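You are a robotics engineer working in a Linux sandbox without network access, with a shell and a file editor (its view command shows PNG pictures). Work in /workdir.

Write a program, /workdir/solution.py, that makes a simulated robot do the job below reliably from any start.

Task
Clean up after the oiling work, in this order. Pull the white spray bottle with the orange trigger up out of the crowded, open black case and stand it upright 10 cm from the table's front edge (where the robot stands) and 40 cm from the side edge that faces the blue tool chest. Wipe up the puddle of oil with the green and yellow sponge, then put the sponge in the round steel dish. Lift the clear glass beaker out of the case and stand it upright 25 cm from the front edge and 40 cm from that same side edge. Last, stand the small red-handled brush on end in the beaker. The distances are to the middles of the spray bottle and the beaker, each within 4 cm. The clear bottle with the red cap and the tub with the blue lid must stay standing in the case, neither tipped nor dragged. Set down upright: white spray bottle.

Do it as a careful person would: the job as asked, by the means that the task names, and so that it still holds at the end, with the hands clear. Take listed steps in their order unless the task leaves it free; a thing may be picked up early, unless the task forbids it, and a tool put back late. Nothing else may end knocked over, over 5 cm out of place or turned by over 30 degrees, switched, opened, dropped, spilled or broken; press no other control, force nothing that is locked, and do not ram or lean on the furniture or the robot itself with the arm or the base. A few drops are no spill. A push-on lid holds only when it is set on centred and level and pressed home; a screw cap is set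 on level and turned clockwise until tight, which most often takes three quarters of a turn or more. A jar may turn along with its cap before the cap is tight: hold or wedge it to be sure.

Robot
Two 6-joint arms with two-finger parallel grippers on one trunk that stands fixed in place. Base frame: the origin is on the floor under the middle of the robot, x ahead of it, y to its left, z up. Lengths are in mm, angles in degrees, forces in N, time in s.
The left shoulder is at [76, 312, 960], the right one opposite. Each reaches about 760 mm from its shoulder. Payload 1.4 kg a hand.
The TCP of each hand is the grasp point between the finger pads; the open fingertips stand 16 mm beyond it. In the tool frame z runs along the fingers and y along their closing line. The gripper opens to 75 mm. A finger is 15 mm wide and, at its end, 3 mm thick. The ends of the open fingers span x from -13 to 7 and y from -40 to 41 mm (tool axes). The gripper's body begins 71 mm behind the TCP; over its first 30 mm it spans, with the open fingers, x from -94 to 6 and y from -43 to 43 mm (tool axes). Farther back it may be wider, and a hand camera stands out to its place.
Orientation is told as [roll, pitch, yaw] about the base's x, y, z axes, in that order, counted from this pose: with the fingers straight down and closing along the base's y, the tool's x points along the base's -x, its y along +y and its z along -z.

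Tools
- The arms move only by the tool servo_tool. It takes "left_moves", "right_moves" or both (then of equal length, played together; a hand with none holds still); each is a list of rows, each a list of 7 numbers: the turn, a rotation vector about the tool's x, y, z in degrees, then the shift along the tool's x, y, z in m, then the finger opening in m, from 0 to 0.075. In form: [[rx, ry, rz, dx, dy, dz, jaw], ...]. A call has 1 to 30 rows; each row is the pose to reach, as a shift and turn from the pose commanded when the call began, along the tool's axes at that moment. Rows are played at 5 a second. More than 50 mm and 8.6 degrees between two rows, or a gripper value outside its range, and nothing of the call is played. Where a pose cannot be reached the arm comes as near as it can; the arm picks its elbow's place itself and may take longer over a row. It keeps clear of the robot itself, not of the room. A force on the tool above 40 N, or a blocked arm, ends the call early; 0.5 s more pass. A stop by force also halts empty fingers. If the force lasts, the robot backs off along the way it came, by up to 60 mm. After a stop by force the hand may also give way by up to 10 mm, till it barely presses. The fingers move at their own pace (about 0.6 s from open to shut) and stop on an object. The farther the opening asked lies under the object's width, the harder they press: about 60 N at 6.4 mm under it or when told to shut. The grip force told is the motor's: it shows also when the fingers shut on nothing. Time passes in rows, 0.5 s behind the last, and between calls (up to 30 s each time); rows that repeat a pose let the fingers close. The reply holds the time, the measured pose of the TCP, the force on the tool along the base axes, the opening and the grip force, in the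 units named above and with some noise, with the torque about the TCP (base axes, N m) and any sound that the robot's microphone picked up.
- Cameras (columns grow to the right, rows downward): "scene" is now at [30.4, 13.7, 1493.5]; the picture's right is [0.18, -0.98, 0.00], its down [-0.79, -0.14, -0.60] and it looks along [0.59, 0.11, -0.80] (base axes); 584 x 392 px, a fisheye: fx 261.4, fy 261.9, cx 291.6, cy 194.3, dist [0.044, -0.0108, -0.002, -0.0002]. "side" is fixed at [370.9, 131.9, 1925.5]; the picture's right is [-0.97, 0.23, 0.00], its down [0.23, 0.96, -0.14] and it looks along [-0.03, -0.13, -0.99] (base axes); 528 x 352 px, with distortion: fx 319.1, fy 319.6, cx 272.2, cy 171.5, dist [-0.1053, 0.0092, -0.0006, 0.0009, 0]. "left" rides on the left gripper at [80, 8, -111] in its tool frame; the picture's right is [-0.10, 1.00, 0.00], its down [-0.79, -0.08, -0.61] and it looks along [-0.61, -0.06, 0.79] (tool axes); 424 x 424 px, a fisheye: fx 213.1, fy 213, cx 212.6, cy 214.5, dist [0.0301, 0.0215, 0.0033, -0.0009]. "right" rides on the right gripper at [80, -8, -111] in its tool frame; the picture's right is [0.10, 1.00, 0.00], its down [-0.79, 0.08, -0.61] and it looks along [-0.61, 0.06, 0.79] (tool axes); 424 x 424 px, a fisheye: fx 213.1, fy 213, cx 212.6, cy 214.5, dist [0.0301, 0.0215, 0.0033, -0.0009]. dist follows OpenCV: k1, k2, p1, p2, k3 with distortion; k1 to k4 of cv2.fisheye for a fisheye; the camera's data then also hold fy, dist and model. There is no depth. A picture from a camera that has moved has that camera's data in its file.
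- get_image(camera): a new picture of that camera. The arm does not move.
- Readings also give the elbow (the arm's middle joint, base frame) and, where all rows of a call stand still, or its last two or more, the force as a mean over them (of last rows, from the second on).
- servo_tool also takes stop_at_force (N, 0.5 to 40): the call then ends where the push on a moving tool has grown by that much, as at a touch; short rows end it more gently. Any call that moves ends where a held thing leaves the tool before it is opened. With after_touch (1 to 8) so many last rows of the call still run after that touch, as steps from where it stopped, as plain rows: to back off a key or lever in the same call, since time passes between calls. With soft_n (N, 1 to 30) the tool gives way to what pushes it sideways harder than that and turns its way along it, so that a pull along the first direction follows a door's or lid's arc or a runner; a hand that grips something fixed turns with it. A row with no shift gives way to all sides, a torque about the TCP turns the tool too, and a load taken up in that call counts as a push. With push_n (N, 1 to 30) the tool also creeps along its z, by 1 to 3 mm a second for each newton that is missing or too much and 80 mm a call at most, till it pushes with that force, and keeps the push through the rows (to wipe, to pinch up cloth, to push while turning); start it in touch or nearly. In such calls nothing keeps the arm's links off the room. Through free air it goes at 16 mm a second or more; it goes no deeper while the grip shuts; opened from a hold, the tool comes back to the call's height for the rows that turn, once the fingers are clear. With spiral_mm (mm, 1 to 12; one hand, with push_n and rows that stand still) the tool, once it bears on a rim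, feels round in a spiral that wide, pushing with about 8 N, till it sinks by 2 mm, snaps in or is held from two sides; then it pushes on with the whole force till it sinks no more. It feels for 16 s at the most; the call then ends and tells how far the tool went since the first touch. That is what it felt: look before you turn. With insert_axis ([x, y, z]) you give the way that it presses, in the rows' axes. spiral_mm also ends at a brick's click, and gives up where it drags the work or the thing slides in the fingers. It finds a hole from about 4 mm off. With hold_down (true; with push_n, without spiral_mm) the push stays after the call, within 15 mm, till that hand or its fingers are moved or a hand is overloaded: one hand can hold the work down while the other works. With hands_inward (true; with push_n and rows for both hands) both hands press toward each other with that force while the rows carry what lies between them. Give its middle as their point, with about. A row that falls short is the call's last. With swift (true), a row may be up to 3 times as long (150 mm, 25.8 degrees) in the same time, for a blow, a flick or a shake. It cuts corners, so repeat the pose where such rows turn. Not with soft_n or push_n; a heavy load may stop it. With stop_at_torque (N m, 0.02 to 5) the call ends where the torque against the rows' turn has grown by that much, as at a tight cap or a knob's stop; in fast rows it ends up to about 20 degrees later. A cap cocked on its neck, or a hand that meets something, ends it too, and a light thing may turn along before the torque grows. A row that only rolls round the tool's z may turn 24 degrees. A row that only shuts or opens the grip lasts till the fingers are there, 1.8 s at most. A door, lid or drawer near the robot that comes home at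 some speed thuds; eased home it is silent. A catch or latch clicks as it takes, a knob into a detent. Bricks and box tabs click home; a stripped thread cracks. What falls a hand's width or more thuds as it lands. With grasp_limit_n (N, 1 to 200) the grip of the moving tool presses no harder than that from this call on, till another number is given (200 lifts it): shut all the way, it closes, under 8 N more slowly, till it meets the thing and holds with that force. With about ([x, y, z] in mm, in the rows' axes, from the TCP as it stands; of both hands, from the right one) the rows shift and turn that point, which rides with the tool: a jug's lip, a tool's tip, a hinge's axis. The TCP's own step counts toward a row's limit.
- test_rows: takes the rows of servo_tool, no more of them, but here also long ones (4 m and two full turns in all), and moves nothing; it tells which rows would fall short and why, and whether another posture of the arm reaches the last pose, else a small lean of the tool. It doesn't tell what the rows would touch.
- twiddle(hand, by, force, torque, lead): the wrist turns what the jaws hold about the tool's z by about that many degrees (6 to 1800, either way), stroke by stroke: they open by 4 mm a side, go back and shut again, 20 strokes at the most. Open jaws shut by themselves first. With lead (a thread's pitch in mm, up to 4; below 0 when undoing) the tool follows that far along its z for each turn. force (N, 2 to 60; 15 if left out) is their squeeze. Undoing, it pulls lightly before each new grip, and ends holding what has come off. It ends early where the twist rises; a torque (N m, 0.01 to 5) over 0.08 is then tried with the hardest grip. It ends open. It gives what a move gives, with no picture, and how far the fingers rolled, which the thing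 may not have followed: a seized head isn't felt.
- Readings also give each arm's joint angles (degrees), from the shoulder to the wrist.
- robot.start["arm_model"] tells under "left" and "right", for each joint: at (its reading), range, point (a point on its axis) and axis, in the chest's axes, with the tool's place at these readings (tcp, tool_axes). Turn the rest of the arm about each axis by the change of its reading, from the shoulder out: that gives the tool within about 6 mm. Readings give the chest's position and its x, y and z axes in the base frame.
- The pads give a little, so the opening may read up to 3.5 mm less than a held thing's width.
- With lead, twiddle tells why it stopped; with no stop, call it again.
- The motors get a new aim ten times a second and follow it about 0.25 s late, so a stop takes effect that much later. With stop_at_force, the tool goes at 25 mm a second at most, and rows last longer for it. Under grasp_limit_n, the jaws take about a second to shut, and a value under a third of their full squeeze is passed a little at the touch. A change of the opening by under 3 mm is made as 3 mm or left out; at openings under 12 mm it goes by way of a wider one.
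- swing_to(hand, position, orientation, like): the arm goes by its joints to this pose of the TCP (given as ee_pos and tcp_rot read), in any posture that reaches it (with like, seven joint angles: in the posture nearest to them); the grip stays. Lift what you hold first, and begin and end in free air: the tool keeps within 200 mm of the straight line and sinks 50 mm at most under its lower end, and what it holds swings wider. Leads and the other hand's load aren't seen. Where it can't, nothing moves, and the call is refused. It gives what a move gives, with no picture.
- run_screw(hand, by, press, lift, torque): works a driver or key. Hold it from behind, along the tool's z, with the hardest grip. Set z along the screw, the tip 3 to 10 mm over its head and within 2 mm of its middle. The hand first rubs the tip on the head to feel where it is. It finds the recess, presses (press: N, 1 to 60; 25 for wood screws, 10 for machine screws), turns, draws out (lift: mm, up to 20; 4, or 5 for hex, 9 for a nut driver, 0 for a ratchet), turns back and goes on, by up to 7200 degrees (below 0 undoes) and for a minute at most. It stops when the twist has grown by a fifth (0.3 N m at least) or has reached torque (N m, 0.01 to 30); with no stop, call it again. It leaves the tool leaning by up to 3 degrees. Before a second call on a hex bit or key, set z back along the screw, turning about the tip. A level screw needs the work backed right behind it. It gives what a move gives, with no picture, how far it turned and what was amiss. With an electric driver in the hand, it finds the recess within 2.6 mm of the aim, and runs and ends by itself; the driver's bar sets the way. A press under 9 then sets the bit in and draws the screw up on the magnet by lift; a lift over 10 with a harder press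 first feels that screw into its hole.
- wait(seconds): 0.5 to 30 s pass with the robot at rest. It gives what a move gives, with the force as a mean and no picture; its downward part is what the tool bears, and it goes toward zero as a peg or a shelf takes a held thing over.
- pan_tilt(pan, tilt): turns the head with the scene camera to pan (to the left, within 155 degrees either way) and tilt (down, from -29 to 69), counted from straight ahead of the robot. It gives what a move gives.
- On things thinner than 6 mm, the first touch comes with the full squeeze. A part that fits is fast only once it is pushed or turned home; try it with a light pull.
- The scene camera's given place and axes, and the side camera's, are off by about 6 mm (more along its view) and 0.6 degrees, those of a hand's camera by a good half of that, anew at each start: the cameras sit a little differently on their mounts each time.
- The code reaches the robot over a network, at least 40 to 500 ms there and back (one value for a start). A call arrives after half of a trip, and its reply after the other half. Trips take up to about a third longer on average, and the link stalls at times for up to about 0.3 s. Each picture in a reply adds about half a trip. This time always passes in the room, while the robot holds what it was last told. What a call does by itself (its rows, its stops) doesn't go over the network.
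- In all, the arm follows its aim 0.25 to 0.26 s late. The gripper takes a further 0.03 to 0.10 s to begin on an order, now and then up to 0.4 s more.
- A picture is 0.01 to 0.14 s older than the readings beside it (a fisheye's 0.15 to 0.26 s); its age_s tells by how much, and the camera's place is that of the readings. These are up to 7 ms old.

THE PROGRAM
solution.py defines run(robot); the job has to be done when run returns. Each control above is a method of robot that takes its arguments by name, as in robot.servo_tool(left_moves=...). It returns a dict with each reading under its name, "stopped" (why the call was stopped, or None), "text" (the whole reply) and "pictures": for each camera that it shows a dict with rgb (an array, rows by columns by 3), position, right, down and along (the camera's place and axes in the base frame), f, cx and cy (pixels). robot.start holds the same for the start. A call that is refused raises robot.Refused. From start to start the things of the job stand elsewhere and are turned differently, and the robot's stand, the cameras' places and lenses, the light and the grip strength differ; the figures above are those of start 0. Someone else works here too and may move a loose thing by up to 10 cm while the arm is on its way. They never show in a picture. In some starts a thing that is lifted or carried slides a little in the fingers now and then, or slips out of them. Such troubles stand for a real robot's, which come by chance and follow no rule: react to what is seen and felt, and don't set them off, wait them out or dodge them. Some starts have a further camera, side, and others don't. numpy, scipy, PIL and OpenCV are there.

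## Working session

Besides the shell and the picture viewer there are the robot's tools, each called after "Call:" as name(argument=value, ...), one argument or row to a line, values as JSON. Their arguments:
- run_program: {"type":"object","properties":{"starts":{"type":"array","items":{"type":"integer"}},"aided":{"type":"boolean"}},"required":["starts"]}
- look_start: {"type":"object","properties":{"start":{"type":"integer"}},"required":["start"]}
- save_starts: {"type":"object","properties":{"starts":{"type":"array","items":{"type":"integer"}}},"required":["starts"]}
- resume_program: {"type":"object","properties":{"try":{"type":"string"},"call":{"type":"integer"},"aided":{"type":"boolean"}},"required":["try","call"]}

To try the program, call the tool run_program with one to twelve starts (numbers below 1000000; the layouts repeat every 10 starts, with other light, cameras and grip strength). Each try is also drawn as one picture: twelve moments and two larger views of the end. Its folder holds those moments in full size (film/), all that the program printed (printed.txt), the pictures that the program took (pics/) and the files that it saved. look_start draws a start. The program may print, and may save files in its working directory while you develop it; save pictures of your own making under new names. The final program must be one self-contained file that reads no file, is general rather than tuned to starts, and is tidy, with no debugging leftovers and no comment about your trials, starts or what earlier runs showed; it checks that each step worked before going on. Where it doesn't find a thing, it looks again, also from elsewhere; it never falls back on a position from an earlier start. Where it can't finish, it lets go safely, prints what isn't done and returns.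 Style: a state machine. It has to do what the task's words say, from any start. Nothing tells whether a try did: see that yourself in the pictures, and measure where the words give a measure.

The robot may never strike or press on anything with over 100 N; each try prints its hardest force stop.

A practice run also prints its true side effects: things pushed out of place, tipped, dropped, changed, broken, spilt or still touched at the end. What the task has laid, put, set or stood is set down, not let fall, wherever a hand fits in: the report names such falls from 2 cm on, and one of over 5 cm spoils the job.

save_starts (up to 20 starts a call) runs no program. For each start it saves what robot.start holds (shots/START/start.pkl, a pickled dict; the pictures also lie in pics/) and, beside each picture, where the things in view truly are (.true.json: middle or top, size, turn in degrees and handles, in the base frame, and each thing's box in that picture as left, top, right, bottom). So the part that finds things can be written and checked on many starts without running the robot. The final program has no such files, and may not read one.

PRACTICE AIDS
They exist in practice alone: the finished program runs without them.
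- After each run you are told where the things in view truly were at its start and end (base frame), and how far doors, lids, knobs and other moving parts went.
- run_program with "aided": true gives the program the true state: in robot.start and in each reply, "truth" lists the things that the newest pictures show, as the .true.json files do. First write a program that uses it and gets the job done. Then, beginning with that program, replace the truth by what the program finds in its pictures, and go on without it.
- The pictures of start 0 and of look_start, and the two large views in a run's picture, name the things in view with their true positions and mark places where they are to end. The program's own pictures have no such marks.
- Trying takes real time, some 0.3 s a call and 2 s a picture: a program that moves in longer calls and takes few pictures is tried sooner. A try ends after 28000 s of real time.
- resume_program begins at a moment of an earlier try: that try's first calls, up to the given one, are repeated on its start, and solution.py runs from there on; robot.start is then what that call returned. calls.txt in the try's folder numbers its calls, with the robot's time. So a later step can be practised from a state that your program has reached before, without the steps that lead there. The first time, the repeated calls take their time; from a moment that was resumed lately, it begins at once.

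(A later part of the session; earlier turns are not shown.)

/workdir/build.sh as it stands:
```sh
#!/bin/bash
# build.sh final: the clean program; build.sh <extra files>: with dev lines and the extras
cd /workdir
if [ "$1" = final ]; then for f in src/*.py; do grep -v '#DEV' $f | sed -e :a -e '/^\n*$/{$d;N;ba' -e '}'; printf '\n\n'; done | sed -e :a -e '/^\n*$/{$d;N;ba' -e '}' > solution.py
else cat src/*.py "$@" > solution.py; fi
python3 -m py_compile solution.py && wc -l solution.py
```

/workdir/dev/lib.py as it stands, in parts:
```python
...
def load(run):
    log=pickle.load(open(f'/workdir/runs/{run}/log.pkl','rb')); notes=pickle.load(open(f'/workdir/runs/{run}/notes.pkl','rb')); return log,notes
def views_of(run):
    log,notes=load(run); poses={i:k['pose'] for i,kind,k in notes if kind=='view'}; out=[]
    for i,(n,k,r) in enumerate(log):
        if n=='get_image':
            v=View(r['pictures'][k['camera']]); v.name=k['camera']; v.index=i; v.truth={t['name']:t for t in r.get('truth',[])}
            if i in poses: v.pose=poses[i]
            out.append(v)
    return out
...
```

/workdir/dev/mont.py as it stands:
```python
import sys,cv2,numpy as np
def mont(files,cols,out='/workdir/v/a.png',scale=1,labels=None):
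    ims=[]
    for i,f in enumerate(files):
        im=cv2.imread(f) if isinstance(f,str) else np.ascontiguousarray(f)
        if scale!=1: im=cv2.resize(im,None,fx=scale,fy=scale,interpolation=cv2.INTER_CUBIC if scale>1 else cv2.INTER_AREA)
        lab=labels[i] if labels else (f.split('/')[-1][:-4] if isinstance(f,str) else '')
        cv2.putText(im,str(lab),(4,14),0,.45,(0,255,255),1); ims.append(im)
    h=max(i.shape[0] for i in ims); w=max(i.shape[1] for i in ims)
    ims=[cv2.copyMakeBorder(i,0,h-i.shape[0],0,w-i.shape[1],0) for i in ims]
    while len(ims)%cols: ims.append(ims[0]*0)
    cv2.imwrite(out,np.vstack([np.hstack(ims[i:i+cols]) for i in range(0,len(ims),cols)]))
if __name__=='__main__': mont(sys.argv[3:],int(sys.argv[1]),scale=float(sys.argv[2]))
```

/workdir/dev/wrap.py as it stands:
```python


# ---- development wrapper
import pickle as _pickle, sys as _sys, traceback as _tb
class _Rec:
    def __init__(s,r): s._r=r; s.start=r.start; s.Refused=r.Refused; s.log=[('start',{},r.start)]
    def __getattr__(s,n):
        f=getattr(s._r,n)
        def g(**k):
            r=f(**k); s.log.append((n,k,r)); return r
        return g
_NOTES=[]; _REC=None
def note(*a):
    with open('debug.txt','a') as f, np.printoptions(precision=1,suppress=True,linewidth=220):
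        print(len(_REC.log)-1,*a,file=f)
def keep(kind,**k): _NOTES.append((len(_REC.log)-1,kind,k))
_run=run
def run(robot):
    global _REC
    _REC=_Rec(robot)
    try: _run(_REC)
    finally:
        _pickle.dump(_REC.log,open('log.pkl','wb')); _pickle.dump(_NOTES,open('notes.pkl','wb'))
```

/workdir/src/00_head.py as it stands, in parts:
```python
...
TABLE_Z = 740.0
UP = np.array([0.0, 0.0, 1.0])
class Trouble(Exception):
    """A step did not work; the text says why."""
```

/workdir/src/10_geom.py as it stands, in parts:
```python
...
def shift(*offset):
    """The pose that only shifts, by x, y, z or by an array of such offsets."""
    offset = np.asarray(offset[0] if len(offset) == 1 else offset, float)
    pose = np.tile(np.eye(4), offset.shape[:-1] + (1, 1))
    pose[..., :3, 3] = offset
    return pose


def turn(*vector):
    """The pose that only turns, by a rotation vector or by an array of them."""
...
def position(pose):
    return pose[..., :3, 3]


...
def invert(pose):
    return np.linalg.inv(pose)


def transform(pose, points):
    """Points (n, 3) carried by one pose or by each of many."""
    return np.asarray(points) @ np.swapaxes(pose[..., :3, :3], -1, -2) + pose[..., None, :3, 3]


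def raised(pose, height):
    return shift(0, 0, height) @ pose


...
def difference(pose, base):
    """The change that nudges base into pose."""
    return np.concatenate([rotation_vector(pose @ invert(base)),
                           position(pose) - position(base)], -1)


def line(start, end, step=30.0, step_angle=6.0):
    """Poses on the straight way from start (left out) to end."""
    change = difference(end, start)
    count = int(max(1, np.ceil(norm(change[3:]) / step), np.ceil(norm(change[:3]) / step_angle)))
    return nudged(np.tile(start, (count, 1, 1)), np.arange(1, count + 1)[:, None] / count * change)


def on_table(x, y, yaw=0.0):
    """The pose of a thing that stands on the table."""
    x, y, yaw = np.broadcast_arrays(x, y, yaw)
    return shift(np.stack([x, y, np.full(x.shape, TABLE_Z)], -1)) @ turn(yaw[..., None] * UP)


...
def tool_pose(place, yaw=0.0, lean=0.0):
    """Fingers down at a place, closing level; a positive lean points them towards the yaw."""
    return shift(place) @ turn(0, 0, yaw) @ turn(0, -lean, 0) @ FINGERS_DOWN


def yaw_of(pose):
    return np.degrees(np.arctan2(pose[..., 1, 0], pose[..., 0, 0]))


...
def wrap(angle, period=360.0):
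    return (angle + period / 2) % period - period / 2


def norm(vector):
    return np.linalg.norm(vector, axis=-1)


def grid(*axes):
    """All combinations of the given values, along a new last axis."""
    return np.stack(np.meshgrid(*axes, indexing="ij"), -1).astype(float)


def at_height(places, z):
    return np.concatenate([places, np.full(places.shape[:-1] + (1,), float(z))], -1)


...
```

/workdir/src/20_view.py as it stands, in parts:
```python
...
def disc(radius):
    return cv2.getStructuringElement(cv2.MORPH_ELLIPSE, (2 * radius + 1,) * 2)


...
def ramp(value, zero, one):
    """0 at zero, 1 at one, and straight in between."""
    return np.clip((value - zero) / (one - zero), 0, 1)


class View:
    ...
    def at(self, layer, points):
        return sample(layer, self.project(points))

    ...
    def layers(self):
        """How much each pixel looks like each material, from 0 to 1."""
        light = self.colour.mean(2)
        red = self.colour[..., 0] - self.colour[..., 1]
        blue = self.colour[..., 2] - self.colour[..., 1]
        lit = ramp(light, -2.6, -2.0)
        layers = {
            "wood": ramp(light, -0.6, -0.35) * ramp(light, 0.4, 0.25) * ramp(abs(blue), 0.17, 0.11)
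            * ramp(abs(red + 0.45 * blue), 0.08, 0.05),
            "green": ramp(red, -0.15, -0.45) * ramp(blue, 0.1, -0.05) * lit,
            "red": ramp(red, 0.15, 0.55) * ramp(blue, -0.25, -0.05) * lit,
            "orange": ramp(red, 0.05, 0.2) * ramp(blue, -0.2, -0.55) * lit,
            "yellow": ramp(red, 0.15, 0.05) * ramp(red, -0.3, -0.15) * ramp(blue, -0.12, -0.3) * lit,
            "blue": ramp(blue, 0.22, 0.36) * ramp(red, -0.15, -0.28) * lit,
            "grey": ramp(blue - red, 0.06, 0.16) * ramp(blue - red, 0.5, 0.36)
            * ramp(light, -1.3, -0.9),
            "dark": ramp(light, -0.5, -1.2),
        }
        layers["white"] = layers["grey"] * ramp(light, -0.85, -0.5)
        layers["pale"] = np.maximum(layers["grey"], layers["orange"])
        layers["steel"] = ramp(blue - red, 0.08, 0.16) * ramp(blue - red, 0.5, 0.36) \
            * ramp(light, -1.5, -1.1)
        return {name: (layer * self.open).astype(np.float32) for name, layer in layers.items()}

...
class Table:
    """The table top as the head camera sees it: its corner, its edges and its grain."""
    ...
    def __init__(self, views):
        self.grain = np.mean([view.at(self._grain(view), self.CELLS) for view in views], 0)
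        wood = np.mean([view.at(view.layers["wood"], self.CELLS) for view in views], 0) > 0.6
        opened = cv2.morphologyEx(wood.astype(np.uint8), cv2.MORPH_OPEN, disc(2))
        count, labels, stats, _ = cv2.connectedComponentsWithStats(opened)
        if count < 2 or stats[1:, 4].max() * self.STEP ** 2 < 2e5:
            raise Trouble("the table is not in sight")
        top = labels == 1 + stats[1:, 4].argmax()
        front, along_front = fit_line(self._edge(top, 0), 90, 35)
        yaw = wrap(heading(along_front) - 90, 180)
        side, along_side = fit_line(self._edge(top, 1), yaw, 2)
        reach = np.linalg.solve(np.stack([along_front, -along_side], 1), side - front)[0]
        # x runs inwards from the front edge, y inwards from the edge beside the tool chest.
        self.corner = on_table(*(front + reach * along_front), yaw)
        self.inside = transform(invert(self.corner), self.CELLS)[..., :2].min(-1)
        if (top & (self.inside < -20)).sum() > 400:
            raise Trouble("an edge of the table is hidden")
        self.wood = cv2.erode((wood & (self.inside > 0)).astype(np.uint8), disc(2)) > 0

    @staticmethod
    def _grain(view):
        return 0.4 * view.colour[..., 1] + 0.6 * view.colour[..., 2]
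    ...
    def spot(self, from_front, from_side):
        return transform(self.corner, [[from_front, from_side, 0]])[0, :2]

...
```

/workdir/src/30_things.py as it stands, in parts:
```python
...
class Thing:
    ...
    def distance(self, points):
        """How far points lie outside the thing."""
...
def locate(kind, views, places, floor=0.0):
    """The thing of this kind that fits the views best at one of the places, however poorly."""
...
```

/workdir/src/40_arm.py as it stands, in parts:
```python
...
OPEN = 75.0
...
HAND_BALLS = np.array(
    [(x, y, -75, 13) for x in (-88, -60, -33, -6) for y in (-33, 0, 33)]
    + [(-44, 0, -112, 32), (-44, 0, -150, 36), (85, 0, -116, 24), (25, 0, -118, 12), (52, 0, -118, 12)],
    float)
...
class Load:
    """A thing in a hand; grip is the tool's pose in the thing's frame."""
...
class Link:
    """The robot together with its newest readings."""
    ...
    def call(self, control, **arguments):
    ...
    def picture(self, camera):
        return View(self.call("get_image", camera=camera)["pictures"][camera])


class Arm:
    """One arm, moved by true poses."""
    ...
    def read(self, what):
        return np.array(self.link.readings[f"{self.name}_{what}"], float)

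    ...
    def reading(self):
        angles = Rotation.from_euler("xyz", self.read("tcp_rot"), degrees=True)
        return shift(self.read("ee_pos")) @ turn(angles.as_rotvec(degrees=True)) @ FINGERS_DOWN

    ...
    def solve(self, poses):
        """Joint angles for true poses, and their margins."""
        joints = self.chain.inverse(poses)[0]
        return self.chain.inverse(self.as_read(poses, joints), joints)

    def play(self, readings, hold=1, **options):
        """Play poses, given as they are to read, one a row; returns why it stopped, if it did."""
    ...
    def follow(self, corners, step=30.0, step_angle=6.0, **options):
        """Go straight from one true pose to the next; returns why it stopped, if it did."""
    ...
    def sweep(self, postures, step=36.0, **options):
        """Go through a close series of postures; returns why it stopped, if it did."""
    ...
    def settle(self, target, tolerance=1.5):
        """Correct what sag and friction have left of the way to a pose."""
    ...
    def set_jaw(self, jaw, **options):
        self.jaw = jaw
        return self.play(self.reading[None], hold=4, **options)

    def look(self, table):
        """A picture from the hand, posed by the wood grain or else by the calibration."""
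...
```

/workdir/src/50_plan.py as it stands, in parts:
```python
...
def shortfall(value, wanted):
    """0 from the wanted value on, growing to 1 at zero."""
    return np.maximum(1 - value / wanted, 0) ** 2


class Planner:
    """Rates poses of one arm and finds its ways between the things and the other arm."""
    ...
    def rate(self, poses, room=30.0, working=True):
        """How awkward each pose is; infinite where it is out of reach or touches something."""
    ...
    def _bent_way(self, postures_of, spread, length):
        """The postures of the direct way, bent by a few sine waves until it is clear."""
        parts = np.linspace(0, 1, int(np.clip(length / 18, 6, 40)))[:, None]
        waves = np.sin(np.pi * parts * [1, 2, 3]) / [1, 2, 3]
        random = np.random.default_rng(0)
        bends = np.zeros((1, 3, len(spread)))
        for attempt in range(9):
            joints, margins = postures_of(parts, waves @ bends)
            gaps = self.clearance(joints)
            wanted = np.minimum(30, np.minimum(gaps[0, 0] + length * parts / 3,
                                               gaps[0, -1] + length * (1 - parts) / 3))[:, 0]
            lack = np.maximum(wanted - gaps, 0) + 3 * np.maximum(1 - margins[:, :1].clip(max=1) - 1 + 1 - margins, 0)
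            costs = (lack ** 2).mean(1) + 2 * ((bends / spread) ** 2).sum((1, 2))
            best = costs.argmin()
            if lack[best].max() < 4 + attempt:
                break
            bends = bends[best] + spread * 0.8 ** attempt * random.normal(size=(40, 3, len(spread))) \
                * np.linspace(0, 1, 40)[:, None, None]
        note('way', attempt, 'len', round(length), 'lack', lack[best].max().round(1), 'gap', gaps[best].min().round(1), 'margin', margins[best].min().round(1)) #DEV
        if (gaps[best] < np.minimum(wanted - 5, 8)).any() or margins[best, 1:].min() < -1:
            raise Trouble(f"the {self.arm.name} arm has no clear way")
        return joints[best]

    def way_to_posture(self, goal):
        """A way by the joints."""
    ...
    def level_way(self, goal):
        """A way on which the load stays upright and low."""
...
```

```bash
cd /workdir && python3 - <<'EOF'
p='src/20_view.py'; s=open(p).read()
s=s.replace('''"blue": ramp(blue, 0.22, 0.36) * ramp(red, -0.15, -0.28) * lit,''','''"blue": ramp(blue - red, 0.29, 0.38) * ramp(blue, 0.1, 0.17) * ramp(light, -1.5, -1.1),''')
s=s.replace('''        self.wood = cv2.erode((wood & (self.inside > 0)).astype(np.uint8), disc(2)) > 0
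''','''        self.wood = cv2.erode((wood & (self.inside > 0)).astype(np.uint8), disc(2)) > 0
        places = grid(np.arange(0, 560, 4), np.arange(0, 900, 4)).reshape(-1, 2)
        self.places = transform(self.corner, at_height(places, 0))[:, :2]
''')
open(p,'w').write(s)
p='src/50_plan.py'; s=open(p).read()
s=s.replace("3 * np.maximum(1 - margins[:, :1].clip(max=1) - 1 + 1 - margins, 0)","3 * np.maximum(np.minimum(margins[0, 0], 2) - margins, 0)")
open(p,'w').write(s)
EOF
cat > src/60_job.py <<'EOF'
# ------------------------------------------------------------------ the job

@dataclass(frozen=True, eq=False)
class Handling:
    """How a kind of thing is taken.

    grips: the tool's poses in the thing's frame, with a cost for each. jaw: the opening before
    and after. widths: between which openings it is held. hover, lift: heights over the grip.
    """
    grips: np.ndarray
    costs: np.ndarray
    jaw: float
    force: float
    widths: tuple
    hover: float
    lift: float


def grips(place, leans, best=0.0, spins=(0,)):
    """Grips across a thing's y axis, either way round, and what their leans cost."""
    choices = list(itertools.product(spins, (0, 180), leans))
    poses = [turn(0, 0, spin) @ tool_pose(place, yaw, lean) @ shift(4, 0, 0)
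             for spin, yaw, lean in choices]
    return np.array(poses), np.array([((lean - best) / 45) ** 2 for *_, lean in choices])


HANDLING = {
    SPRAY: Handling(*grips((0, 0, 208), range(-30, 31, 10)), 60, 60, (15, 30), 60, 48),
    SPONGE: Handling(*grips((0, 0, 26), range(-20, 46, 5)), OPEN, 12, (25, 69), 65, 50),
    BEAKER: Handling(*grips((0, 34, 86), range(-20, 31, 10), spins=range(0, 360, 15)),
                     36, 30, (-1, 12), 75, 48),
    BRUSH: Handling(*grips((-54, 0, 18), range(-40, 41, 10)), 55, 45, (12, 28), 60, 60),
}
SPOTS = {SPRAY: (100, 400), BEAKER: (250, 400)}


class Job:
    """What is known of the table, and the steps of the work."""

    def __init__(self, robot):
        self.link = Link(robot)
        self.left, self.right = self.arms = Arm(self.link, "left"), Arm(self.link, "right")
        self.table = None
        self.things = {}

    # ---- moving

    def planner(self, arm, without=(), **options):
        other = self.left if arm is self.right else self.right
        things = [thing for kind, thing in self.things.items() if kind not in without]
        return Planner(arm, other, things, **{"load": arm.load, **options})

    @staticmethod
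    def unhindered(stopped):
        if stopped:
            raise Trouble(f"a move was stopped: {stopped}")

    def travel(self, arm, pose):
        way = self.planner(arm).way_to_posture(arm.solve(pose)[0])
        self.unhindered(arm.sweep(way, step=24 if arm.load else 36) or arm.settle(pose, 3))

    def park(self, arm):
        if abs(arm.joints - arm.parked).max() > 6:
            self.unhindered(arm.sweep(self.planner(arm).way_to_posture(arm.parked)))

    # ---- seeing

    def floor(self, place):
        """The height of what a thing stands on at a place."""
        case = self.things.get(CASE)
        return 3.0 if case and case.distance(np.array([*place, TABLE_Z + 10])) < 0 else 0.0

    def sight(self, kind, views, within=None):
        """Locate a thing, anywhere or near where it was; tells whether it was found."""
        known, places = self.things.get(kind), self.table.places
        if known and within:
            places = places[norm(places - known.place) < within]
        for other in self.things.values():
            if other.kind not in (kind, CASE) and kind is not CASE:
                places = places[other.distance(at_height(places, TABLE_Z + 8)) > 12]
        thing = locate(kind, views, places)
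        if kind is not CASE and self.floor(thing.place):
            thing = locate(kind, views, places[norm(places - thing.place) < 30], self.floor(thing.place))
        note('sight', kind.name, round(thing.score, 2), thing.place, yaw_of(thing.pose).round(), 'err', _error(self, thing)) #DEV
        if thing.score < kind.enough:
            return False
        if known and kind.period == 180 and abs(wrap(yaw_of(thing.pose) - yaw_of(known.pose))) > 90:
            thing = replace(thing, pose=thing.pose @ turn(0, 0, 180))
        self.things[kind] = thing
        return True

    def view_from_hand(self, arm, target, earlier=()):
        """A picture of a point, from a side that the earlier views did not have."""
        azimuth = arm.chain.azimuth(target)
        choices = list(itertools.product(range(-90, 91, 15), (0, 15, 30, 45), (130, 180, 230)))
        poses = np.array([tool_pose(target, azimuth + yaw, lean) @ shift(-25, 0, -back)
                          for yaw, lean, back in choices])
        costs = self.planner(arm).rate(poses, room=60 if arm.calibration.fixes else 120, working=False)
        costs += [(yaw / 150) ** 2 + (lean / 60) ** 2 + ((back - 200) / 120) ** 2 for yaw, lean, back in choices]
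        cameras = transform(poses, HAND_BALLS[-3:-2, :3])[:, 0]
        for view in earlier:
            costs += 3 * shortfall(norm(cameras - position(view.pose)), 250)
        if not np.isfinite(costs.min()):
            raise Trouble(f"the {arm.name} hand finds no place to look from")
        self.travel(arm, poses[costs.argmin()])
        return arm.look(self.table)

    def survey(self):
        """Clear the head camera's sight and find the table and the things on it."""
        self.link.call("pan_tilt", pan=0, tilt=58)
        for arm in self.arms:
            x, y, z = position(arm.pose)
            self.unhindered(arm.follow([tool_pose([x, y, max(z + 40, 1000)], 0, 20)]))
            self.unhindered(arm.sweep(np.linspace(arm.joints, arm.parked, 20)))
        views = [self.link.picture("scene") for _ in range(2)]
        self.table = Table(views)
        keep('table', corner=self.table.corner) #DEV
        for kind in (CASE, BOTTLE, SPRAY, TUB, SPONGE, BRUSH, DISH):
            self.sight(kind, views)
        self.scene = views

    # ---- handling

    def places_for(self, kind):
        """The poses in which a thing may be set down where it belongs, with a cost for each."""
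        if kind is BRUSH:
            choices = list(itertools.product(range(0, 360, 15), (-12, 0, 12)))
            foot = raised(self.things[BEAKER].pose, 4)
            poses = [foot @ turn(0, 0, yaw) @ turn(0, 90 + tilt, 0) @ shift(-83, 0, -6) for yaw, tilt in choices]
            return np.array(poses), np.array([abs(tilt) / 30 for _, tilt in choices])
        place = self.things[DISH].place if kind is SPONGE else self.table.spot(*SPOTS[kind])
        yaws = np.arange(0, 360, 15)
        return raised(on_table(*place, yaws), 2 * (kind is SPONGE)), np.zeros(len(yaws))

    def rate_places(self, arm, kind, grip):
        """How awkward each place for a thing is with this grip."""
        handling = HANDLING[kind]
        places, costs = self.places_for(kind)
        planner = self.planner(arm, without=(kind, DISH) if kind is SPONGE else (kind,), jaw=handling.jaw, load=None)
        poses = places @ grip
        costs = costs + planner.rate(poses) + planner.rate(raised(poses, 110 if kind is BRUSH else handling.hover))
        return places, costs

    def choose_grip(self, arm, kind):
        """The grip with which a thing is best taken and set down again."""
        handling = HANDLING[kind]
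        poses = self.things[kind].pose @ handling.grips
        planner = self.planner(arm, without=(kind,), jaw=handling.jaw)
        costs = handling.costs + planner.rate(poses) + planner.rate(raised(poses, handling.hover))
        best, least = None, np.inf
        for index in np.argsort(costs):
            if costs[index] < least:
                cost = costs[index] + self.rate_places(arm, kind, handling.grips[index])[1].min()
                if cost < least:
                    best, least = handling.grips[index], cost
        if best is None:
            raise Trouble(f"the {arm.name} hand has no grip for the {kind.name}")
        note('grip', kind.name, round(least, 2), best[:3].ravel()) #DEV
        return best

    def take(self, arm, kind):
        """Go over a thing, look again, grasp it and lift it."""
        handling = HANDLING[kind]
        for _ in range(4):
            expected = self.things[kind]
            grip = self.choose_grip(arm, kind)
            arm.jaw = OPEN
            self.travel(arm, raised(expected.pose @ grip, handling.hover))
            if not self.sight(kind, [arm.look(self.table)], within=130):
                raise Trouble(f"the {kind.name} is not where it was")
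            change = difference(self.things[kind].pose, expected.pose)
            if norm(change[3:]) < 15 and abs(change[2]) < 12:
                break
        else:
            raise Trouble(f"the {kind.name} does not keep its place")
        pose = self.things[kind].pose @ grip
        arm.jaw = handling.jaw
        self.unhindered(arm.settle(raised(pose, 40), 1.2))
        note('above', difference(arm.pose, raised(pose, 40))) #DEV
        self.unhindered(arm.follow([pose], step=5, stop_at_force=15))
        note('down', difference(arm.pose, pose), arm.read('ft_force')) #DEV
        self.unhindered(arm.settle(pose))
        note('settled', difference(arm.pose, pose), arm.read('ft_force')) #DEV
        self.link.picture(arm.name) #DEV
        arm.set_jaw(0, grasp_limit_n=handling.force)
        note('shut', difference(arm.pose, pose), arm.read('ft_force'), arm.read('finger_gap'), arm.read('finger_force')) #DEV
        arm.load = Load(kind, invert(self.things.pop(kind).pose) @ arm.pose)
        self.check_hold(arm)
        lifted = raised(arm.pose, handling.lift)
        self.unhindered(arm.follow([lifted], step=8))
        note('lifted', difference(arm.pose, lifted), arm.read('ft_force'), arm.read('finger_gap')) #DEV
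        self.unhindered(arm.settle(lifted, 3))
        self.check_hold(arm)

    def check_hold(self, arm):
        least, most = HANDLING[arm.load.kind].widths
        if not least < arm.read("finger_gap") < most:
            raise Trouble(f"the {arm.load.kind.name} is not between the fingers")

    def put(self, arm):
        """Carry the load to its place, set it down and let go."""
        kind, grip = arm.load.kind, arm.load.grip
        handling = HANDLING[kind]
        places, costs = self.rate_places(arm, kind, grip)
        costs += (norm(difference(places @ grip, arm.pose)[:, :3]) / 120) ** 2
        place = places[costs.argmin()]
        pose = place @ grip
        above = raised(pose, 110 if kind is BRUSH else 58 if kind is SPONGE else handling.lift)
        note('put', kind.name, costs.min().round(2), arm.solve(pose)) #DEV
        if kind in SPOTS:
            self.unhindered(arm.sweep(self.planner(arm).level_way(above), step=20) or arm.settle(above, 3))
        else:
            self.travel(arm, above)
        self.check_hold(arm)
        arm.look(self.table)
        self.unhindered(arm.settle(above) or arm.follow([raised(pose, 14)], step=8) or arm.settle(raised(pose, 14)))
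        for _ in range(7):
            stopped = arm.play(raised(arm.reading, -3)[None], hold=2)
            note('lower', stopped, difference(arm.pose, pose), arm.read('ft_force')) #DEV
        arm.set_jaw(handling.jaw)
        note('open', difference(arm.pose, pose), arm.read('ft_force')) #DEV
        arm.load = None
        self.things[kind] = Thing(kind, place)
        away = arm.pose @ shift(0, 0, -45) if kind is BRUSH else raised(arm.pose, handling.hover)
        self.unhindered(arm.follow([away], step=10))
        arm.jaw = OPEN


def run(robot):
    job = Job(robot)
    L, R = job.arms
    job.survey()
    views = []
    for _ in range(3):
        views.append(job.view_from_hand(L, position(job.things[CASE].pose) + [0, -30, 110], views))
        for kind in (BOTTLE, TUB, BEAKER): job.sight(kind, views, 130)
    job.take(L, SPRAY); job.put(L); job.sight(SPRAY, [L.look(job.table)], 130)
    job.park(L); job.link.picture('scene')
    views = []
    for _ in range(2):
        views.append(job.view_from_hand(L, position(job.things[BEAKER].pose) + [0, 0, 60], views))
    job.take(L, BEAKER); job.put(L); job.sight(BEAKER, [L.look(job.table)], 130)
    views = []
    for _ in range(2):
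        views.append(job.view_from_hand(L, position(job.things[BEAKER].pose) + [0, 0, 60], views))
    job.park(L); job.link.picture('scene')
EOF
cat >> dev/wrap.py <<'EOF'
_NAMES={SPRAY:'degreaser bottle',SPONGE:'sponge',BRUSH:'grease brush',DISH:'parts dish',BEAKER:'measuring beaker',BOTTLE:'white spirit bottle',TUB:'grease lid',CASE:'zip case'}
def _truth(name):
    for n,k,r in reversed(_REC.log):
        for t in r.get('truth') or []:
            if t['name']==name: return t
def _true_pose(job,kind):
    t=_truth(_NAMES[kind]); f=_truth('table front')
    if not t or not f: return None
    x,y=t['centre'][:2]; yaw=t.get('yaw',0); a=np.radians(yaw)
    if kind is SPRAY: x+=6.5*np.cos(a); y+=6.5*np.sin(a); yaw+=180
    if kind is BEAKER: x-=2*np.cos(a); y-=2*np.sin(a); yaw=0
    c=np.array(f['top'][:2])-[150,894]
    return job.table.corner@shift(x-c[0],y-c[1],0)@turn(0,0,yaw)
def _error(job,thing):
    p=_true_pose(job,thing.kind)
    return None if p is None else np.r_[thing.place-position(p)[:2],wrap(yaw_of(thing.pose)-yaw_of(p))*(thing.kind.period==360)]
EOF
cat > dev/aid.py <<'EOF'
_sight=Job.sight
def _aided(self,kind,views,within=None):
    ok=_sight(self,kind,views,within)
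    if kind is BEAKER:
        p=_true_pose(self,kind)
        if not ok or norm(self.things[kind].place-position(p)[:2])>12:
            self.things[kind]=Thing(kind,raised(p,self.floor(position(p)[:2])))
        return True
    return ok
Job.sight=_aided
EOF
./build.sh dev/wrap.py dev/aid.py
```

```text
1289 solution.py
```

Call:
run_program(
  starts=[0],
  aided=true,
)

```text
start 0: the program ran to its end; ended at 176 s after 103 calls; force stops 0; side effects: sponge was laid on the spill, not wiped over it; picture: runs/007_start0/film.png
truly, at the start (base frame, mm): degreaser bottle middle [400.0, 293.0, 855.0], turned -90.0 degrees; table front top [450.0, 584.0, 740.0], turned -90.0 degrees; white spirit bottle middle [476.0, 355.0, 864.0], turned -90.0 degrees; grease tub middle [403.0, 388.0, 766.0], turned -90.0 degrees; sponge middle [415.0, -268.0, 756.0]; parts dish middle [664.0, -245.0, 761.0], turned -85.0 degrees; measuring beaker middle [476.0, 242.0, 790.0], turned -90.0 degrees; grease brush middle [535.0, -56.0, 746.0], turned 101.0 degrees; lid middle [476.0, 355.0, 978.0], turned -90.0 degrees; zip slider middle [343.0, 415.0, 765.0], slid to 197.0 (shut 0.0, open 197.0); grease lid middle [403.0, 388.0, 788.0], turned -90.0 degrees; zip case middle [440.0, 310.0, 754.0], turned 0.0 degrees
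truly, at the end (base frame, mm): degreaser bottle middle [393.0, 95.0, 852.0], turned -60.0 degrees; table front top [450.0, 584.0, 740.0], turned -90.0 degrees; white spirit bottle middle [476.0, 355.0, 864.0], turned -90.0 degrees; grease tub middle [403.0, 388.0, 766.0], turned -90.0 degrees; sponge middle [415.0, -268.0, 756.0]; parts dish middle [664.0, -245.0, 761.0], turned -85.0 degrees; measuring beaker middle [553.0, 89.0, 787.0], turned -94.0 degrees; grease brush middle [535.0, -56.0, 746.0], turned 101.0 degrees; lid middle [476.0, 355.0, 978.0], turned -90.0 degrees; grease lid middle [403.0, 388.0, 788.0], turned -90.0 degrees
truly, parts that move: zip slider slides from 0 (shut) to 197 (open) mm: 197 at the start, 197 to 197 on the way, 197 at the end; case lid turns from 0 (shut) to 170 (open) degrees: 170 at the start, 170 to 170 on the way, 170 at the end; degreaser bottle trigger turns from 0 (shut) to 20 (open) degrees: -0 at the start, -0 to -0 on the way, -0 at the end; cut-off lever turns from 0 (shut) to 26 (open) degrees: -0 at the start, -0 to -0 on the way, -0 at the end
```

```bash
cd /workdir && wc -l src/* && cat runs/007_start0/debug.txt
```

```text
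   24 src/00_head.py
  105 src/10_geom.py
  277 src/20_view.py
  185 src/30_things.py
  305 src/40_arm.py
   98 src/50_plan.py
  246 src/60_job.py
 1240 total
7 sight case 0.82 [456.8 315.6] 2.0 err [21.4  2.6  1.3]
7 sight clear bottle 0.96 [470.9 358.6] 0.0 err [-0.3  0.5  0. ]
7 sight spray bottle 0.82 [395.6 298.8] -137.0 err [  0.2   9.4 132.5]
7 sight tub 0.99 [401.6 394.7] 0.0 err [3.5 3.9 0. ]
7 sight sponge 0.81 [ 409.9 -267.5] 36.0 err [-2.3 -2.4  0. ]
7 sight brush 0.86 [532.4 -53.4] 101.0 err [ 0.9 -0.7 -0.5]
7 sight dish 0.77 [ 664.3 -246.3] 0.0 err [ 3.2 -5.   0. ]
7 way 0 len 410 lack 0.0 gap 78.2 margin 18.0
10 left look True [87.7  0.5 68.8] jump [-0.9  0.7  2.  -4.8  5.1  1.1]
10 sight clear bottle 0.9 [466.1 355.9] 0.0 err [-5.1 -2.2  0. ]
10 sight tub 0.99 [403.8 399.1] 0.0 err [5.6 8.2 0. ]
10 sight beaker 0.38 [473.8 245.4] 0.0 err [ 2.2 -1.6 -0. ]
10 way 0 len 231 lack 0.0 gap 60.5 margin 10.2
13 left look True [78.9  1.  48.7] jump [-0.2  0.1  0.1 -0.4  0.3  3.4]
13 sight clear bottle 0.9 [473.4 360.4] 0.0 err [2.1 2.3 0. ]
13 sight tub 0.98 [400.3 394.6] 0.0 err [2.2 3.8 0. ]
13 sight beaker 0.31 [473.7 245.9] 0.0 err [ 2.2 -1.2 -0. ]
13 way 0 len 394 lack 0.0 gap 51.7 margin 10.1
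16 left look True [90.   0.2 31.3] jump [ 0.2  0.3  0.2 -0.2 -2.8 -1.5]
16 sight clear bottle 0.9 [475.2 361.1] 0.0 err [4. 3. 0.]
16 sight tub 0.94 [400.2 394.3] 0.0 err [2.  3.5 0. ]
16 sight beaker 0.38 [473.3 244.7] 0.0 err [ 1.8 -2.4 -0. ]
16 grip spray bottle 0.2 [  0.9  -0.   -0.3   3.8  -0.   -1.    0.   -0.   -0.3   0.   -0.9 206.6]
16 way 0 len 184 lack 0.6 gap 29.4 margin 16.0
19 left look True [86.9  0.2 44.4] jump [-0.1  0.1 -0.2  0.2 -0.4 -0.5]
19 sight spray bottle 0.88 [406.7 310.7] -137.0 err [ 11.2  21.4 132.4]
19 grip spray bottle 0.2 [  0.9  -0.   -0.3   3.8  -0.   -1.    0.   -0.   -0.3   0.   -0.9 206.6]
19 way 0 len 17 lack 0.0 gap 33.3 margin 21.0
21 left look True [80.5  0.1 44.4] jump [-0.  -0.  -0.1  0.2 -0.2 -0.3]
21 sight spray bottle 0.82 [397.6 290.3] 91.0 err [2.2 1.  0.5]
21 grip spray bottle 0.81 [  1.   -0.   -0.2   3.9  -0.   -1.    0.   -0.   -0.2   0.   -1.  207.3]
21 way 1 len 264 lack 0.0 gap 24.6 margin 5.1
24 left look True [79.   1.1 33.8] jump [ 0.1 -0.2 -0.1  0.3 -0.   0.9]
24 sight spray bottle 0.94 [395.9 292.8] 90.0 err [ 0.4  3.5 -0.2]
26 above [-0.  -0.  -0.2  0.1 -1.  -0.6]
27 down [-0.1 -0.5 -0.   1.2  0.1  1.5] [ 1.3 -0.6  1.8]
28 settled [-0.1 -0.  -0.1 -0.5  0.7 -0.4] [-1.4 -0.9  0.1]
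30 shut [-0.1 -0.1 -0.1 -0.4  0.7 -0.3] [ 1.2 -0.9  0.2] 23.8 60.2
31 lifted [ 0.2  1.6  0.  -3.3 -0.1 -9. ] [-4.2 -1.2 -7.3] 23.8
34 put spray bottle 0.35 (array([ 33.2,  27.7,  76.9,  65.1,  85.5, -28.9]), array(22.9))
34 way 1 len 261 lack 3.3 gap 17.0 margin 7.8
37 left look True [90.6  0.5 33.8] jump [ 0.2 -0.1  0.  -0.6 -0.7  0. ]
43 lower None [ 0.   0.2 -0.1 -0.9  1.  10.4] [ 5.  -3.8 -3.6]
44 lower None [-0.1  0.  -0.1 -0.7  0.6  8.8] [ 3.8 -3.  -3.5]
45 lower None [-0.   0.1 -0.1 -0.8  0.9  5.9] [ 4.8 -2.5 -3. ]
46 lower None [-0.1  0.  -0.1 -0.6  0.5  3.6] [ 3.8 -3.2 -3.8]
47 lower None [-0.   0.1 -0.1 -1.1  0.9  0.2] [ 4.2 -3.6 -3.2]
48 lower None [-0.1  0.  -0.1 -1.3  1.1 -0. ] [ 6.  -4.1 -1.3]
49 lower None [-0.2 -0.1 -0.1 -1.7  1.6 -0.3] [ 6.  -3.4  0.1]
50 open [-1.2 -1.8 -0.1  1.9 -0.8  5.7] [ 3.5 -2.6  2.3]
52 left look True [82.4  0.5 38.9] jump [-0.  -0.  -0.  -0.6 -0.5  0.8]
52 sight spray bottle 0.94 [392.8  93.1] 120.0 err [ 0.5  0.9 -0.5]
52 way 0 len 747 lack 0.0 gap 40.8 margin 10.7
54 way 1 len 538 lack 0.0 gap 30.8 margin 17.0
57 left look True [79.9  0.2 44.2] jump [ 0.1  0.   0.1  0.5  1.1 -0.5]
57 way 1 len 229 lack 0.0 gap 32.3 margin 21.9
60 left look True [59.6  0.6 15.6] jump [-0.1  0.2  0.1 -0.7 -0.4 -0.7]
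60 grip beaker 0.2 [ -0.5   0.9   0.2 -31.3   0.8   0.5  -0.3 -13.7  -0.3   0.   -0.9  84.6]
60 way 1 len 219 lack 0.7 gap 29.3 margin 37.8
63 left look True [72.4  1.9 18.3] jump [-0.1 -0.1  0.1  0.7 -0.2  0. ]
63 sight beaker 0.62 [472.3 245.4] 0.0 err [ 0.7 -1.6 -0. ]
66 above [-0.1  0.2 -0.  -0.7  0.  -1.7]
67 down [-0.1  0.2 -0.   1.3 -0.2  3.3] [-0.1 -0.3  1.8]
70 settled [-0.1  0.1 -0.1 -0.4 -0.3 -0.7] [-1.2  0.9 -0.4]
72 shut [-0.1  0.2 -0.  -0.2 -0.4 -0.2] [-1.1  0.5  0.5] 5.6 30.6
73 lifted [ 0.3  1.6  0.  -3.7  0.9 -9.9] [-0.1  0.4 -3.8] 5.6
74 put beaker 0.0 (array([ 25.7,  52.7,  63.8,  45.8,  78.5, -35.2]), array(42.2))
74 way 1 len 170 lack 4.5 gap 23.1 margin 27.7
76 left look True [66.4  3.  25.3] jump [-0.1  0.  -0.1 -0.5 -1.7 -1.1]
84 lower None [ 0.   0.3 -0.1 -0.2 -0.6 12.4] [-7.1  2.7 -1.1]
85 lower None [-0.  -0.1 -0.1  0.9 -0.8 11. ] [ 0.6 -1.2  1.1]
86 lower None [ 0.   0.1 -0.  -0.3 -0.1  7.6] [0.  0.5 0. ]
87 lower None [-0.  -0.1 -0.1  0.1 -0.6  6. ] [-0.5  0.6  0.8]
88 lower None [-0.1 -0.3  0.   1.  -0.7  3.9] [ 0.4 -0.3  1.4]
89 lower None [-0.2 -0.3 -0.   1.  -1.   0.6] [-0.7 -0.6  1.1]
90 lower None [-0.2 -0.3 -0.   1.  -0.8 -1.9] [ 1.  -0.7  1.8]
91 open [-0.2 -0.2 -0.   1.1 -0.5 -2. ] [-1.  2.  1.]
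93 left look True [68.4  5.  25.2] jump [ 0.1 -0.   0.  -0.  -0.3 -0.2]
93 sight beaker 0.56 [549.8  91.5] 0.0 err [ 0.6 -2.8 -0. ]
93 way 1 len 133 lack 0.0 gap 15.7 margin 28.9
96 left look True [77.7  3.3 38.7] jump [ 0.2  0.   0.  -0.8  0.2  0.7]
96 way 0 len 222 lack 0.0 gap 39.8 margin 25.2
101 left look True [80.8  0.6 44.1] jump [ 0.1  0.2 -0.  -0.4  1.2  0.1]
101 way 0 len 690 lack 0.0 gap 44.0 margin 18.0
```

View /workdir/runs/007_start0/film.png

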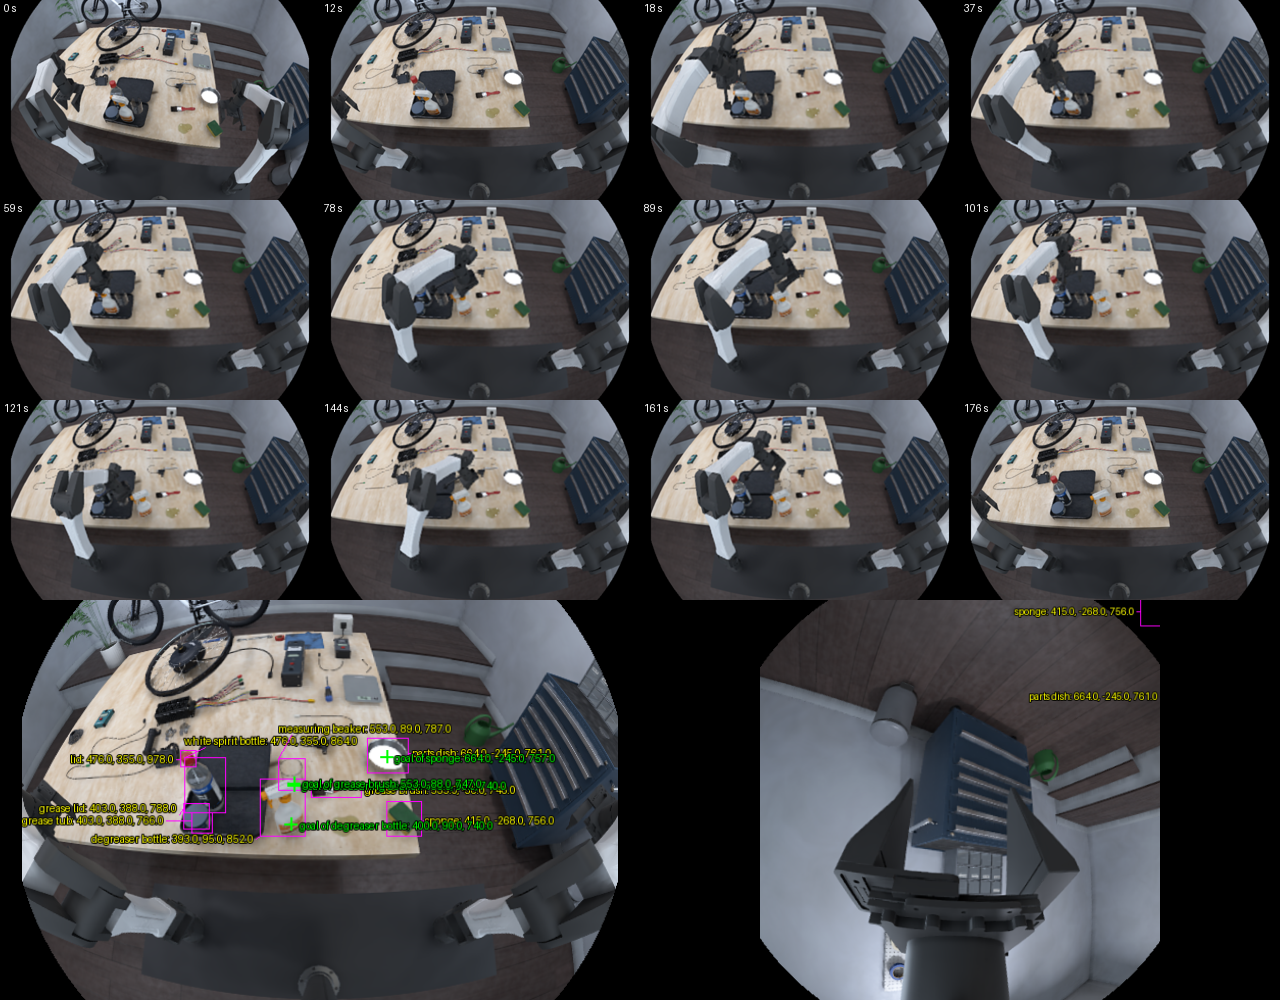

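```bash
cd /workdir/dev && cat > t_oil.py <<'EOF'
from lib import *
ims=[]
for run in ['006_start11','006_start23','006_start8','006_start37','007_start0']:
    V=views_of(run); tb=Table(V[:2])
    P=transform(tb.corner,at_height(grid(np.arange(-20,300,1.5),np.arange(-20,480,1.5)),0).reshape(-1,3)).reshape(214,-1,3)[::-1,::-1]
    for v in [V[0]]+[x for x in V if x.name=='right'][:1]:
        ims+= [v.at(v.rgb,P).astype(np.uint8)[...,::-1], cv2.cvtColor((255*v.at(v.layers['yellow'],P)).astype(np.uint8),cv2.COLOR_GRAY2BGR)]
mont(ims,4)
EOF
python3 t_oil.py
```

```text
(no output)
```

View /workdir/v/a.png

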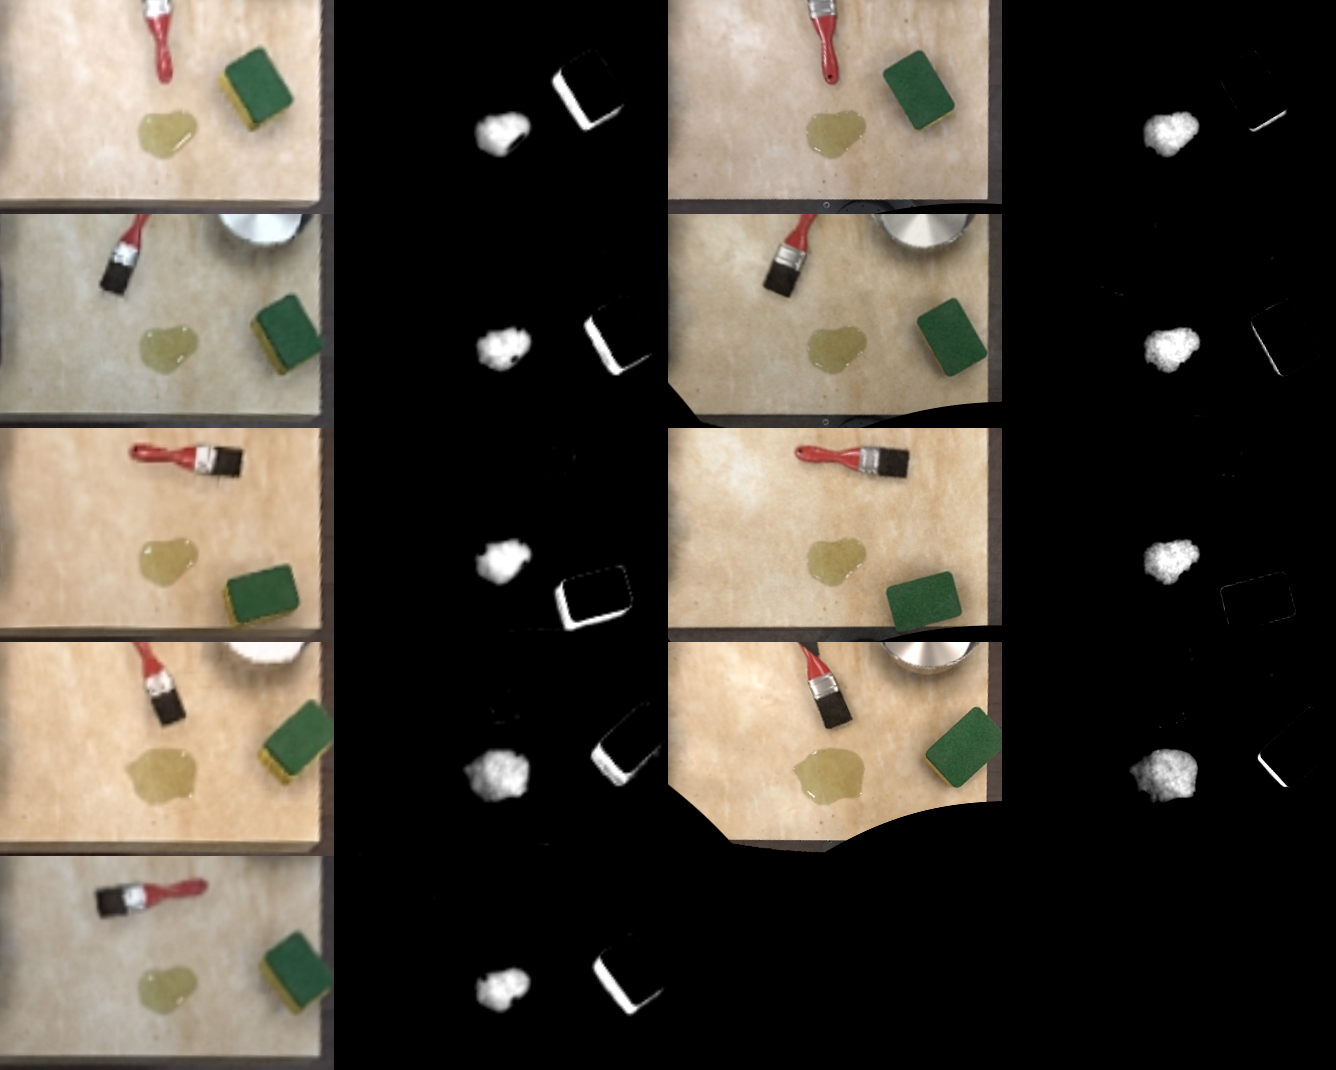

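```bash
cd /workdir && python3 - <<'EOF'
p='src/60_job.py'; s=open(p).read()
a=s.index("        self.unhindered(arm.settle(above) or arm.follow([raised(pose, 14)]"); b=s.index("        arm.set_jaw(handling.jaw)\n        note('open'")
s=s[:a]+'''        self.unhindered(arm.settle(above))
        self.touch_down(arm, pose)
        self.link.picture(arm.name) #DEV
'''+s[b:]
s=s.replace('''    def put(self, arm):''','''    def touch_down(self, arm, pose):
        """Lower the load until it bears on something, which is expected at this pose."""
        near = raised(pose, 12)
        self.unhindered(arm.follow([near], step=8) or arm.settle(near, 2.5))
        lag = 0.0
        for depth in (16, 6, 6, 6, 6, 6):
            before = arm.reading
            self.unhindered(arm.play(line(before, raised(before, -depth), 4), hold=2))
            sunk = before[2, 3] - arm.reading[2, 3]
            lag += depth - sunk
            note('lower', round(lag, 1), difference(arm.pose, pose), arm.read('ft_force')) #DEV
            if lag > 8 and sunk < 2:
                return
        raise Trouble(f"the {arm.load.kind.name} finds nothing to stand on")

    def put(self, arm):''')
s=s.replace('''    def view_from_hand(''','''    def oil_in(self, views):
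        """The places on the table that show oil."""
        cells = self.table.CELLS
        oil = np.mean([view.at(view.layers["yellow"], cells) for view in views], 0) > 0.2
        oil &= (self.table.inside > 5) & (cells[..., 0] < 750)
        for thing in self.things.values():
            oil &= thing.distance(raised_points(cells, 5)) > 12
        oil = cv2.morphologyEx(oil.astype(np.uint8), cv2.MORPH_OPEN, disc(1))
        return cells[oil > 0][:, :2]

    def view_from_hand(''').replace("raised_points(cells, 5)","cells + 5 * UP")
s=s[:s.index('def run(robot):')]
open(p,'w').write(s)
EOF
cat > dev/e5.py <<'EOF'
def run(robot):
    job = Job(robot)
    L, R = job.arms
    job.survey()
    v = job.view_from_hand(R, position(job.things[SPONGE].pose) + [40, 60, 0])
    for k in (SPONGE, BRUSH, DISH): job.sight(k, [v], 60)
    oil = job.oil_in([v]); c = np.median(oil, 0); oil = oil[norm(oil - c) < 80]; note('oil', len(oil), c, oil.min(0), oil.max(0))
    job.take(R, SPONGE); R.look(job.table)
    grip = R.load.grip; yaw = 0 if abs(yaw_of(R.pose @ invert(grip))) < 90 else 180
    def down(pose): return (invert(R.pose)[:3, :3] @ -UP).round(4).tolist()
    for lanes in ([(0, -60), (0, 60)], [(0, 50), (0, -50), (0, 50), (0, -50)]):
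        poses = [on_table(*(c + l), yaw) @ grip for l in lanes]
        job.travel(R, raised(poses[0], 45)); job.touch_down(R, poses[0])
        for p in poses[1:]:
            p = p.copy(); p[2, 3] = R.pose[2, 3]
            st = R.follow([p], step=10, push_n=5, insert_axis=down(p)); note('stroke', st, difference(R.pose, poses[0]), R.read('ft_force'), R.read('finger_gap'))
        job.link.picture('right')
        R.follow([raised(R.pose, 70)], step=10)
        v = job.view_from_hand(R, np.r_[c, TABLE_Z] - [30, 0, 0]); note('left', len(job.oil_in([v]))); job.link.picture('scene')
    job.put(R); R.look(job.table); job.park(R); job.link.picture('scene')
EOF
./build.sh dev/e5.py dev/wrap.py dev/aid.py
```

```text
1315 solution.py
```

Call:
run_program(
  starts=[0],
  aided=true,
)

```text
start 0: the program ran to its end; ended at 128 s after 71 calls; force stops 0; side effects: none; picture: runs/008_start0/film.png
truly, at the start (base frame, mm): degreaser bottle middle [400.0, 293.0, 855.0], turned -90.0 degrees; table front top [450.0, 584.0, 740.0], turned -90.0 degrees; white spirit bottle middle [476.0, 355.0, 864.0], turned -90.0 degrees; grease tub middle [403.0, 388.0, 766.0], turned -90.0 degrees; sponge middle [415.0, -268.0, 756.0]; parts dish middle [664.0, -245.0, 761.0], turned -85.0 degrees; measuring beaker middle [476.0, 242.0, 790.0], turned -90.0 degrees; grease brush middle [535.0, -56.0, 746.0], turned 101.0 degrees; lid middle [476.0, 355.0, 978.0], turned -90.0 degrees; zip slider middle [343.0, 415.0, 765.0], slid to 197.0 (shut 0.0, open 197.0); grease lid middle [403.0, 388.0, 788.0], turned -90.0 degrees; zip case middle [440.0, 310.0, 754.0], turned 0.0 degrees
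truly, at the end (base frame, mm): degreaser bottle middle [400.0, 293.0, 855.0], turned -90.0 degrees; table front top [450.0, 584.0, 740.0], turned -90.0 degrees; white spirit bottle middle [476.0, 355.0, 864.0], turned -90.0 degrees; grease tub middle [403.0, 388.0, 766.0], turned -90.0 degrees; sponge middle [667.0, -257.0, 786.0]; parts dish middle [664.0, -245.0, 761.0], turned -85.0 degrees; measuring beaker middle [476.0, 242.0, 790.0], turned -90.0 degrees; grease brush middle [535.0, -56.0, 746.0], turned 101.0 degrees; lid middle [476.0, 355.0, 978.0], turned -90.0 degrees; zip slider middle [343.0, 415.0, 765.0], slid to 197.0 (shut 0.0, open 197.0); grease lid middle [403.0, 388.0, 788.0], turned -90.0 degrees
truly, parts that move: zip slider slides from 0 (shut) to 197 (open) mm: 197 at the start, 197 to 197 on the way, 197 at the end; cut-off lever turns from 0 (shut) to 26 (open) degrees: -0 at the start, -0 to -0 on the way, -0 at the end; case lid turns from 0 (shut) to 170 (open) degrees: 170 at the start, 170 to 170 on the way, 170 at the end; degreaser bottle trigger turns from 0 (shut) to 20 (open) degrees: -0 at the start, -0 to -0 on the way, -0 at the end
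```

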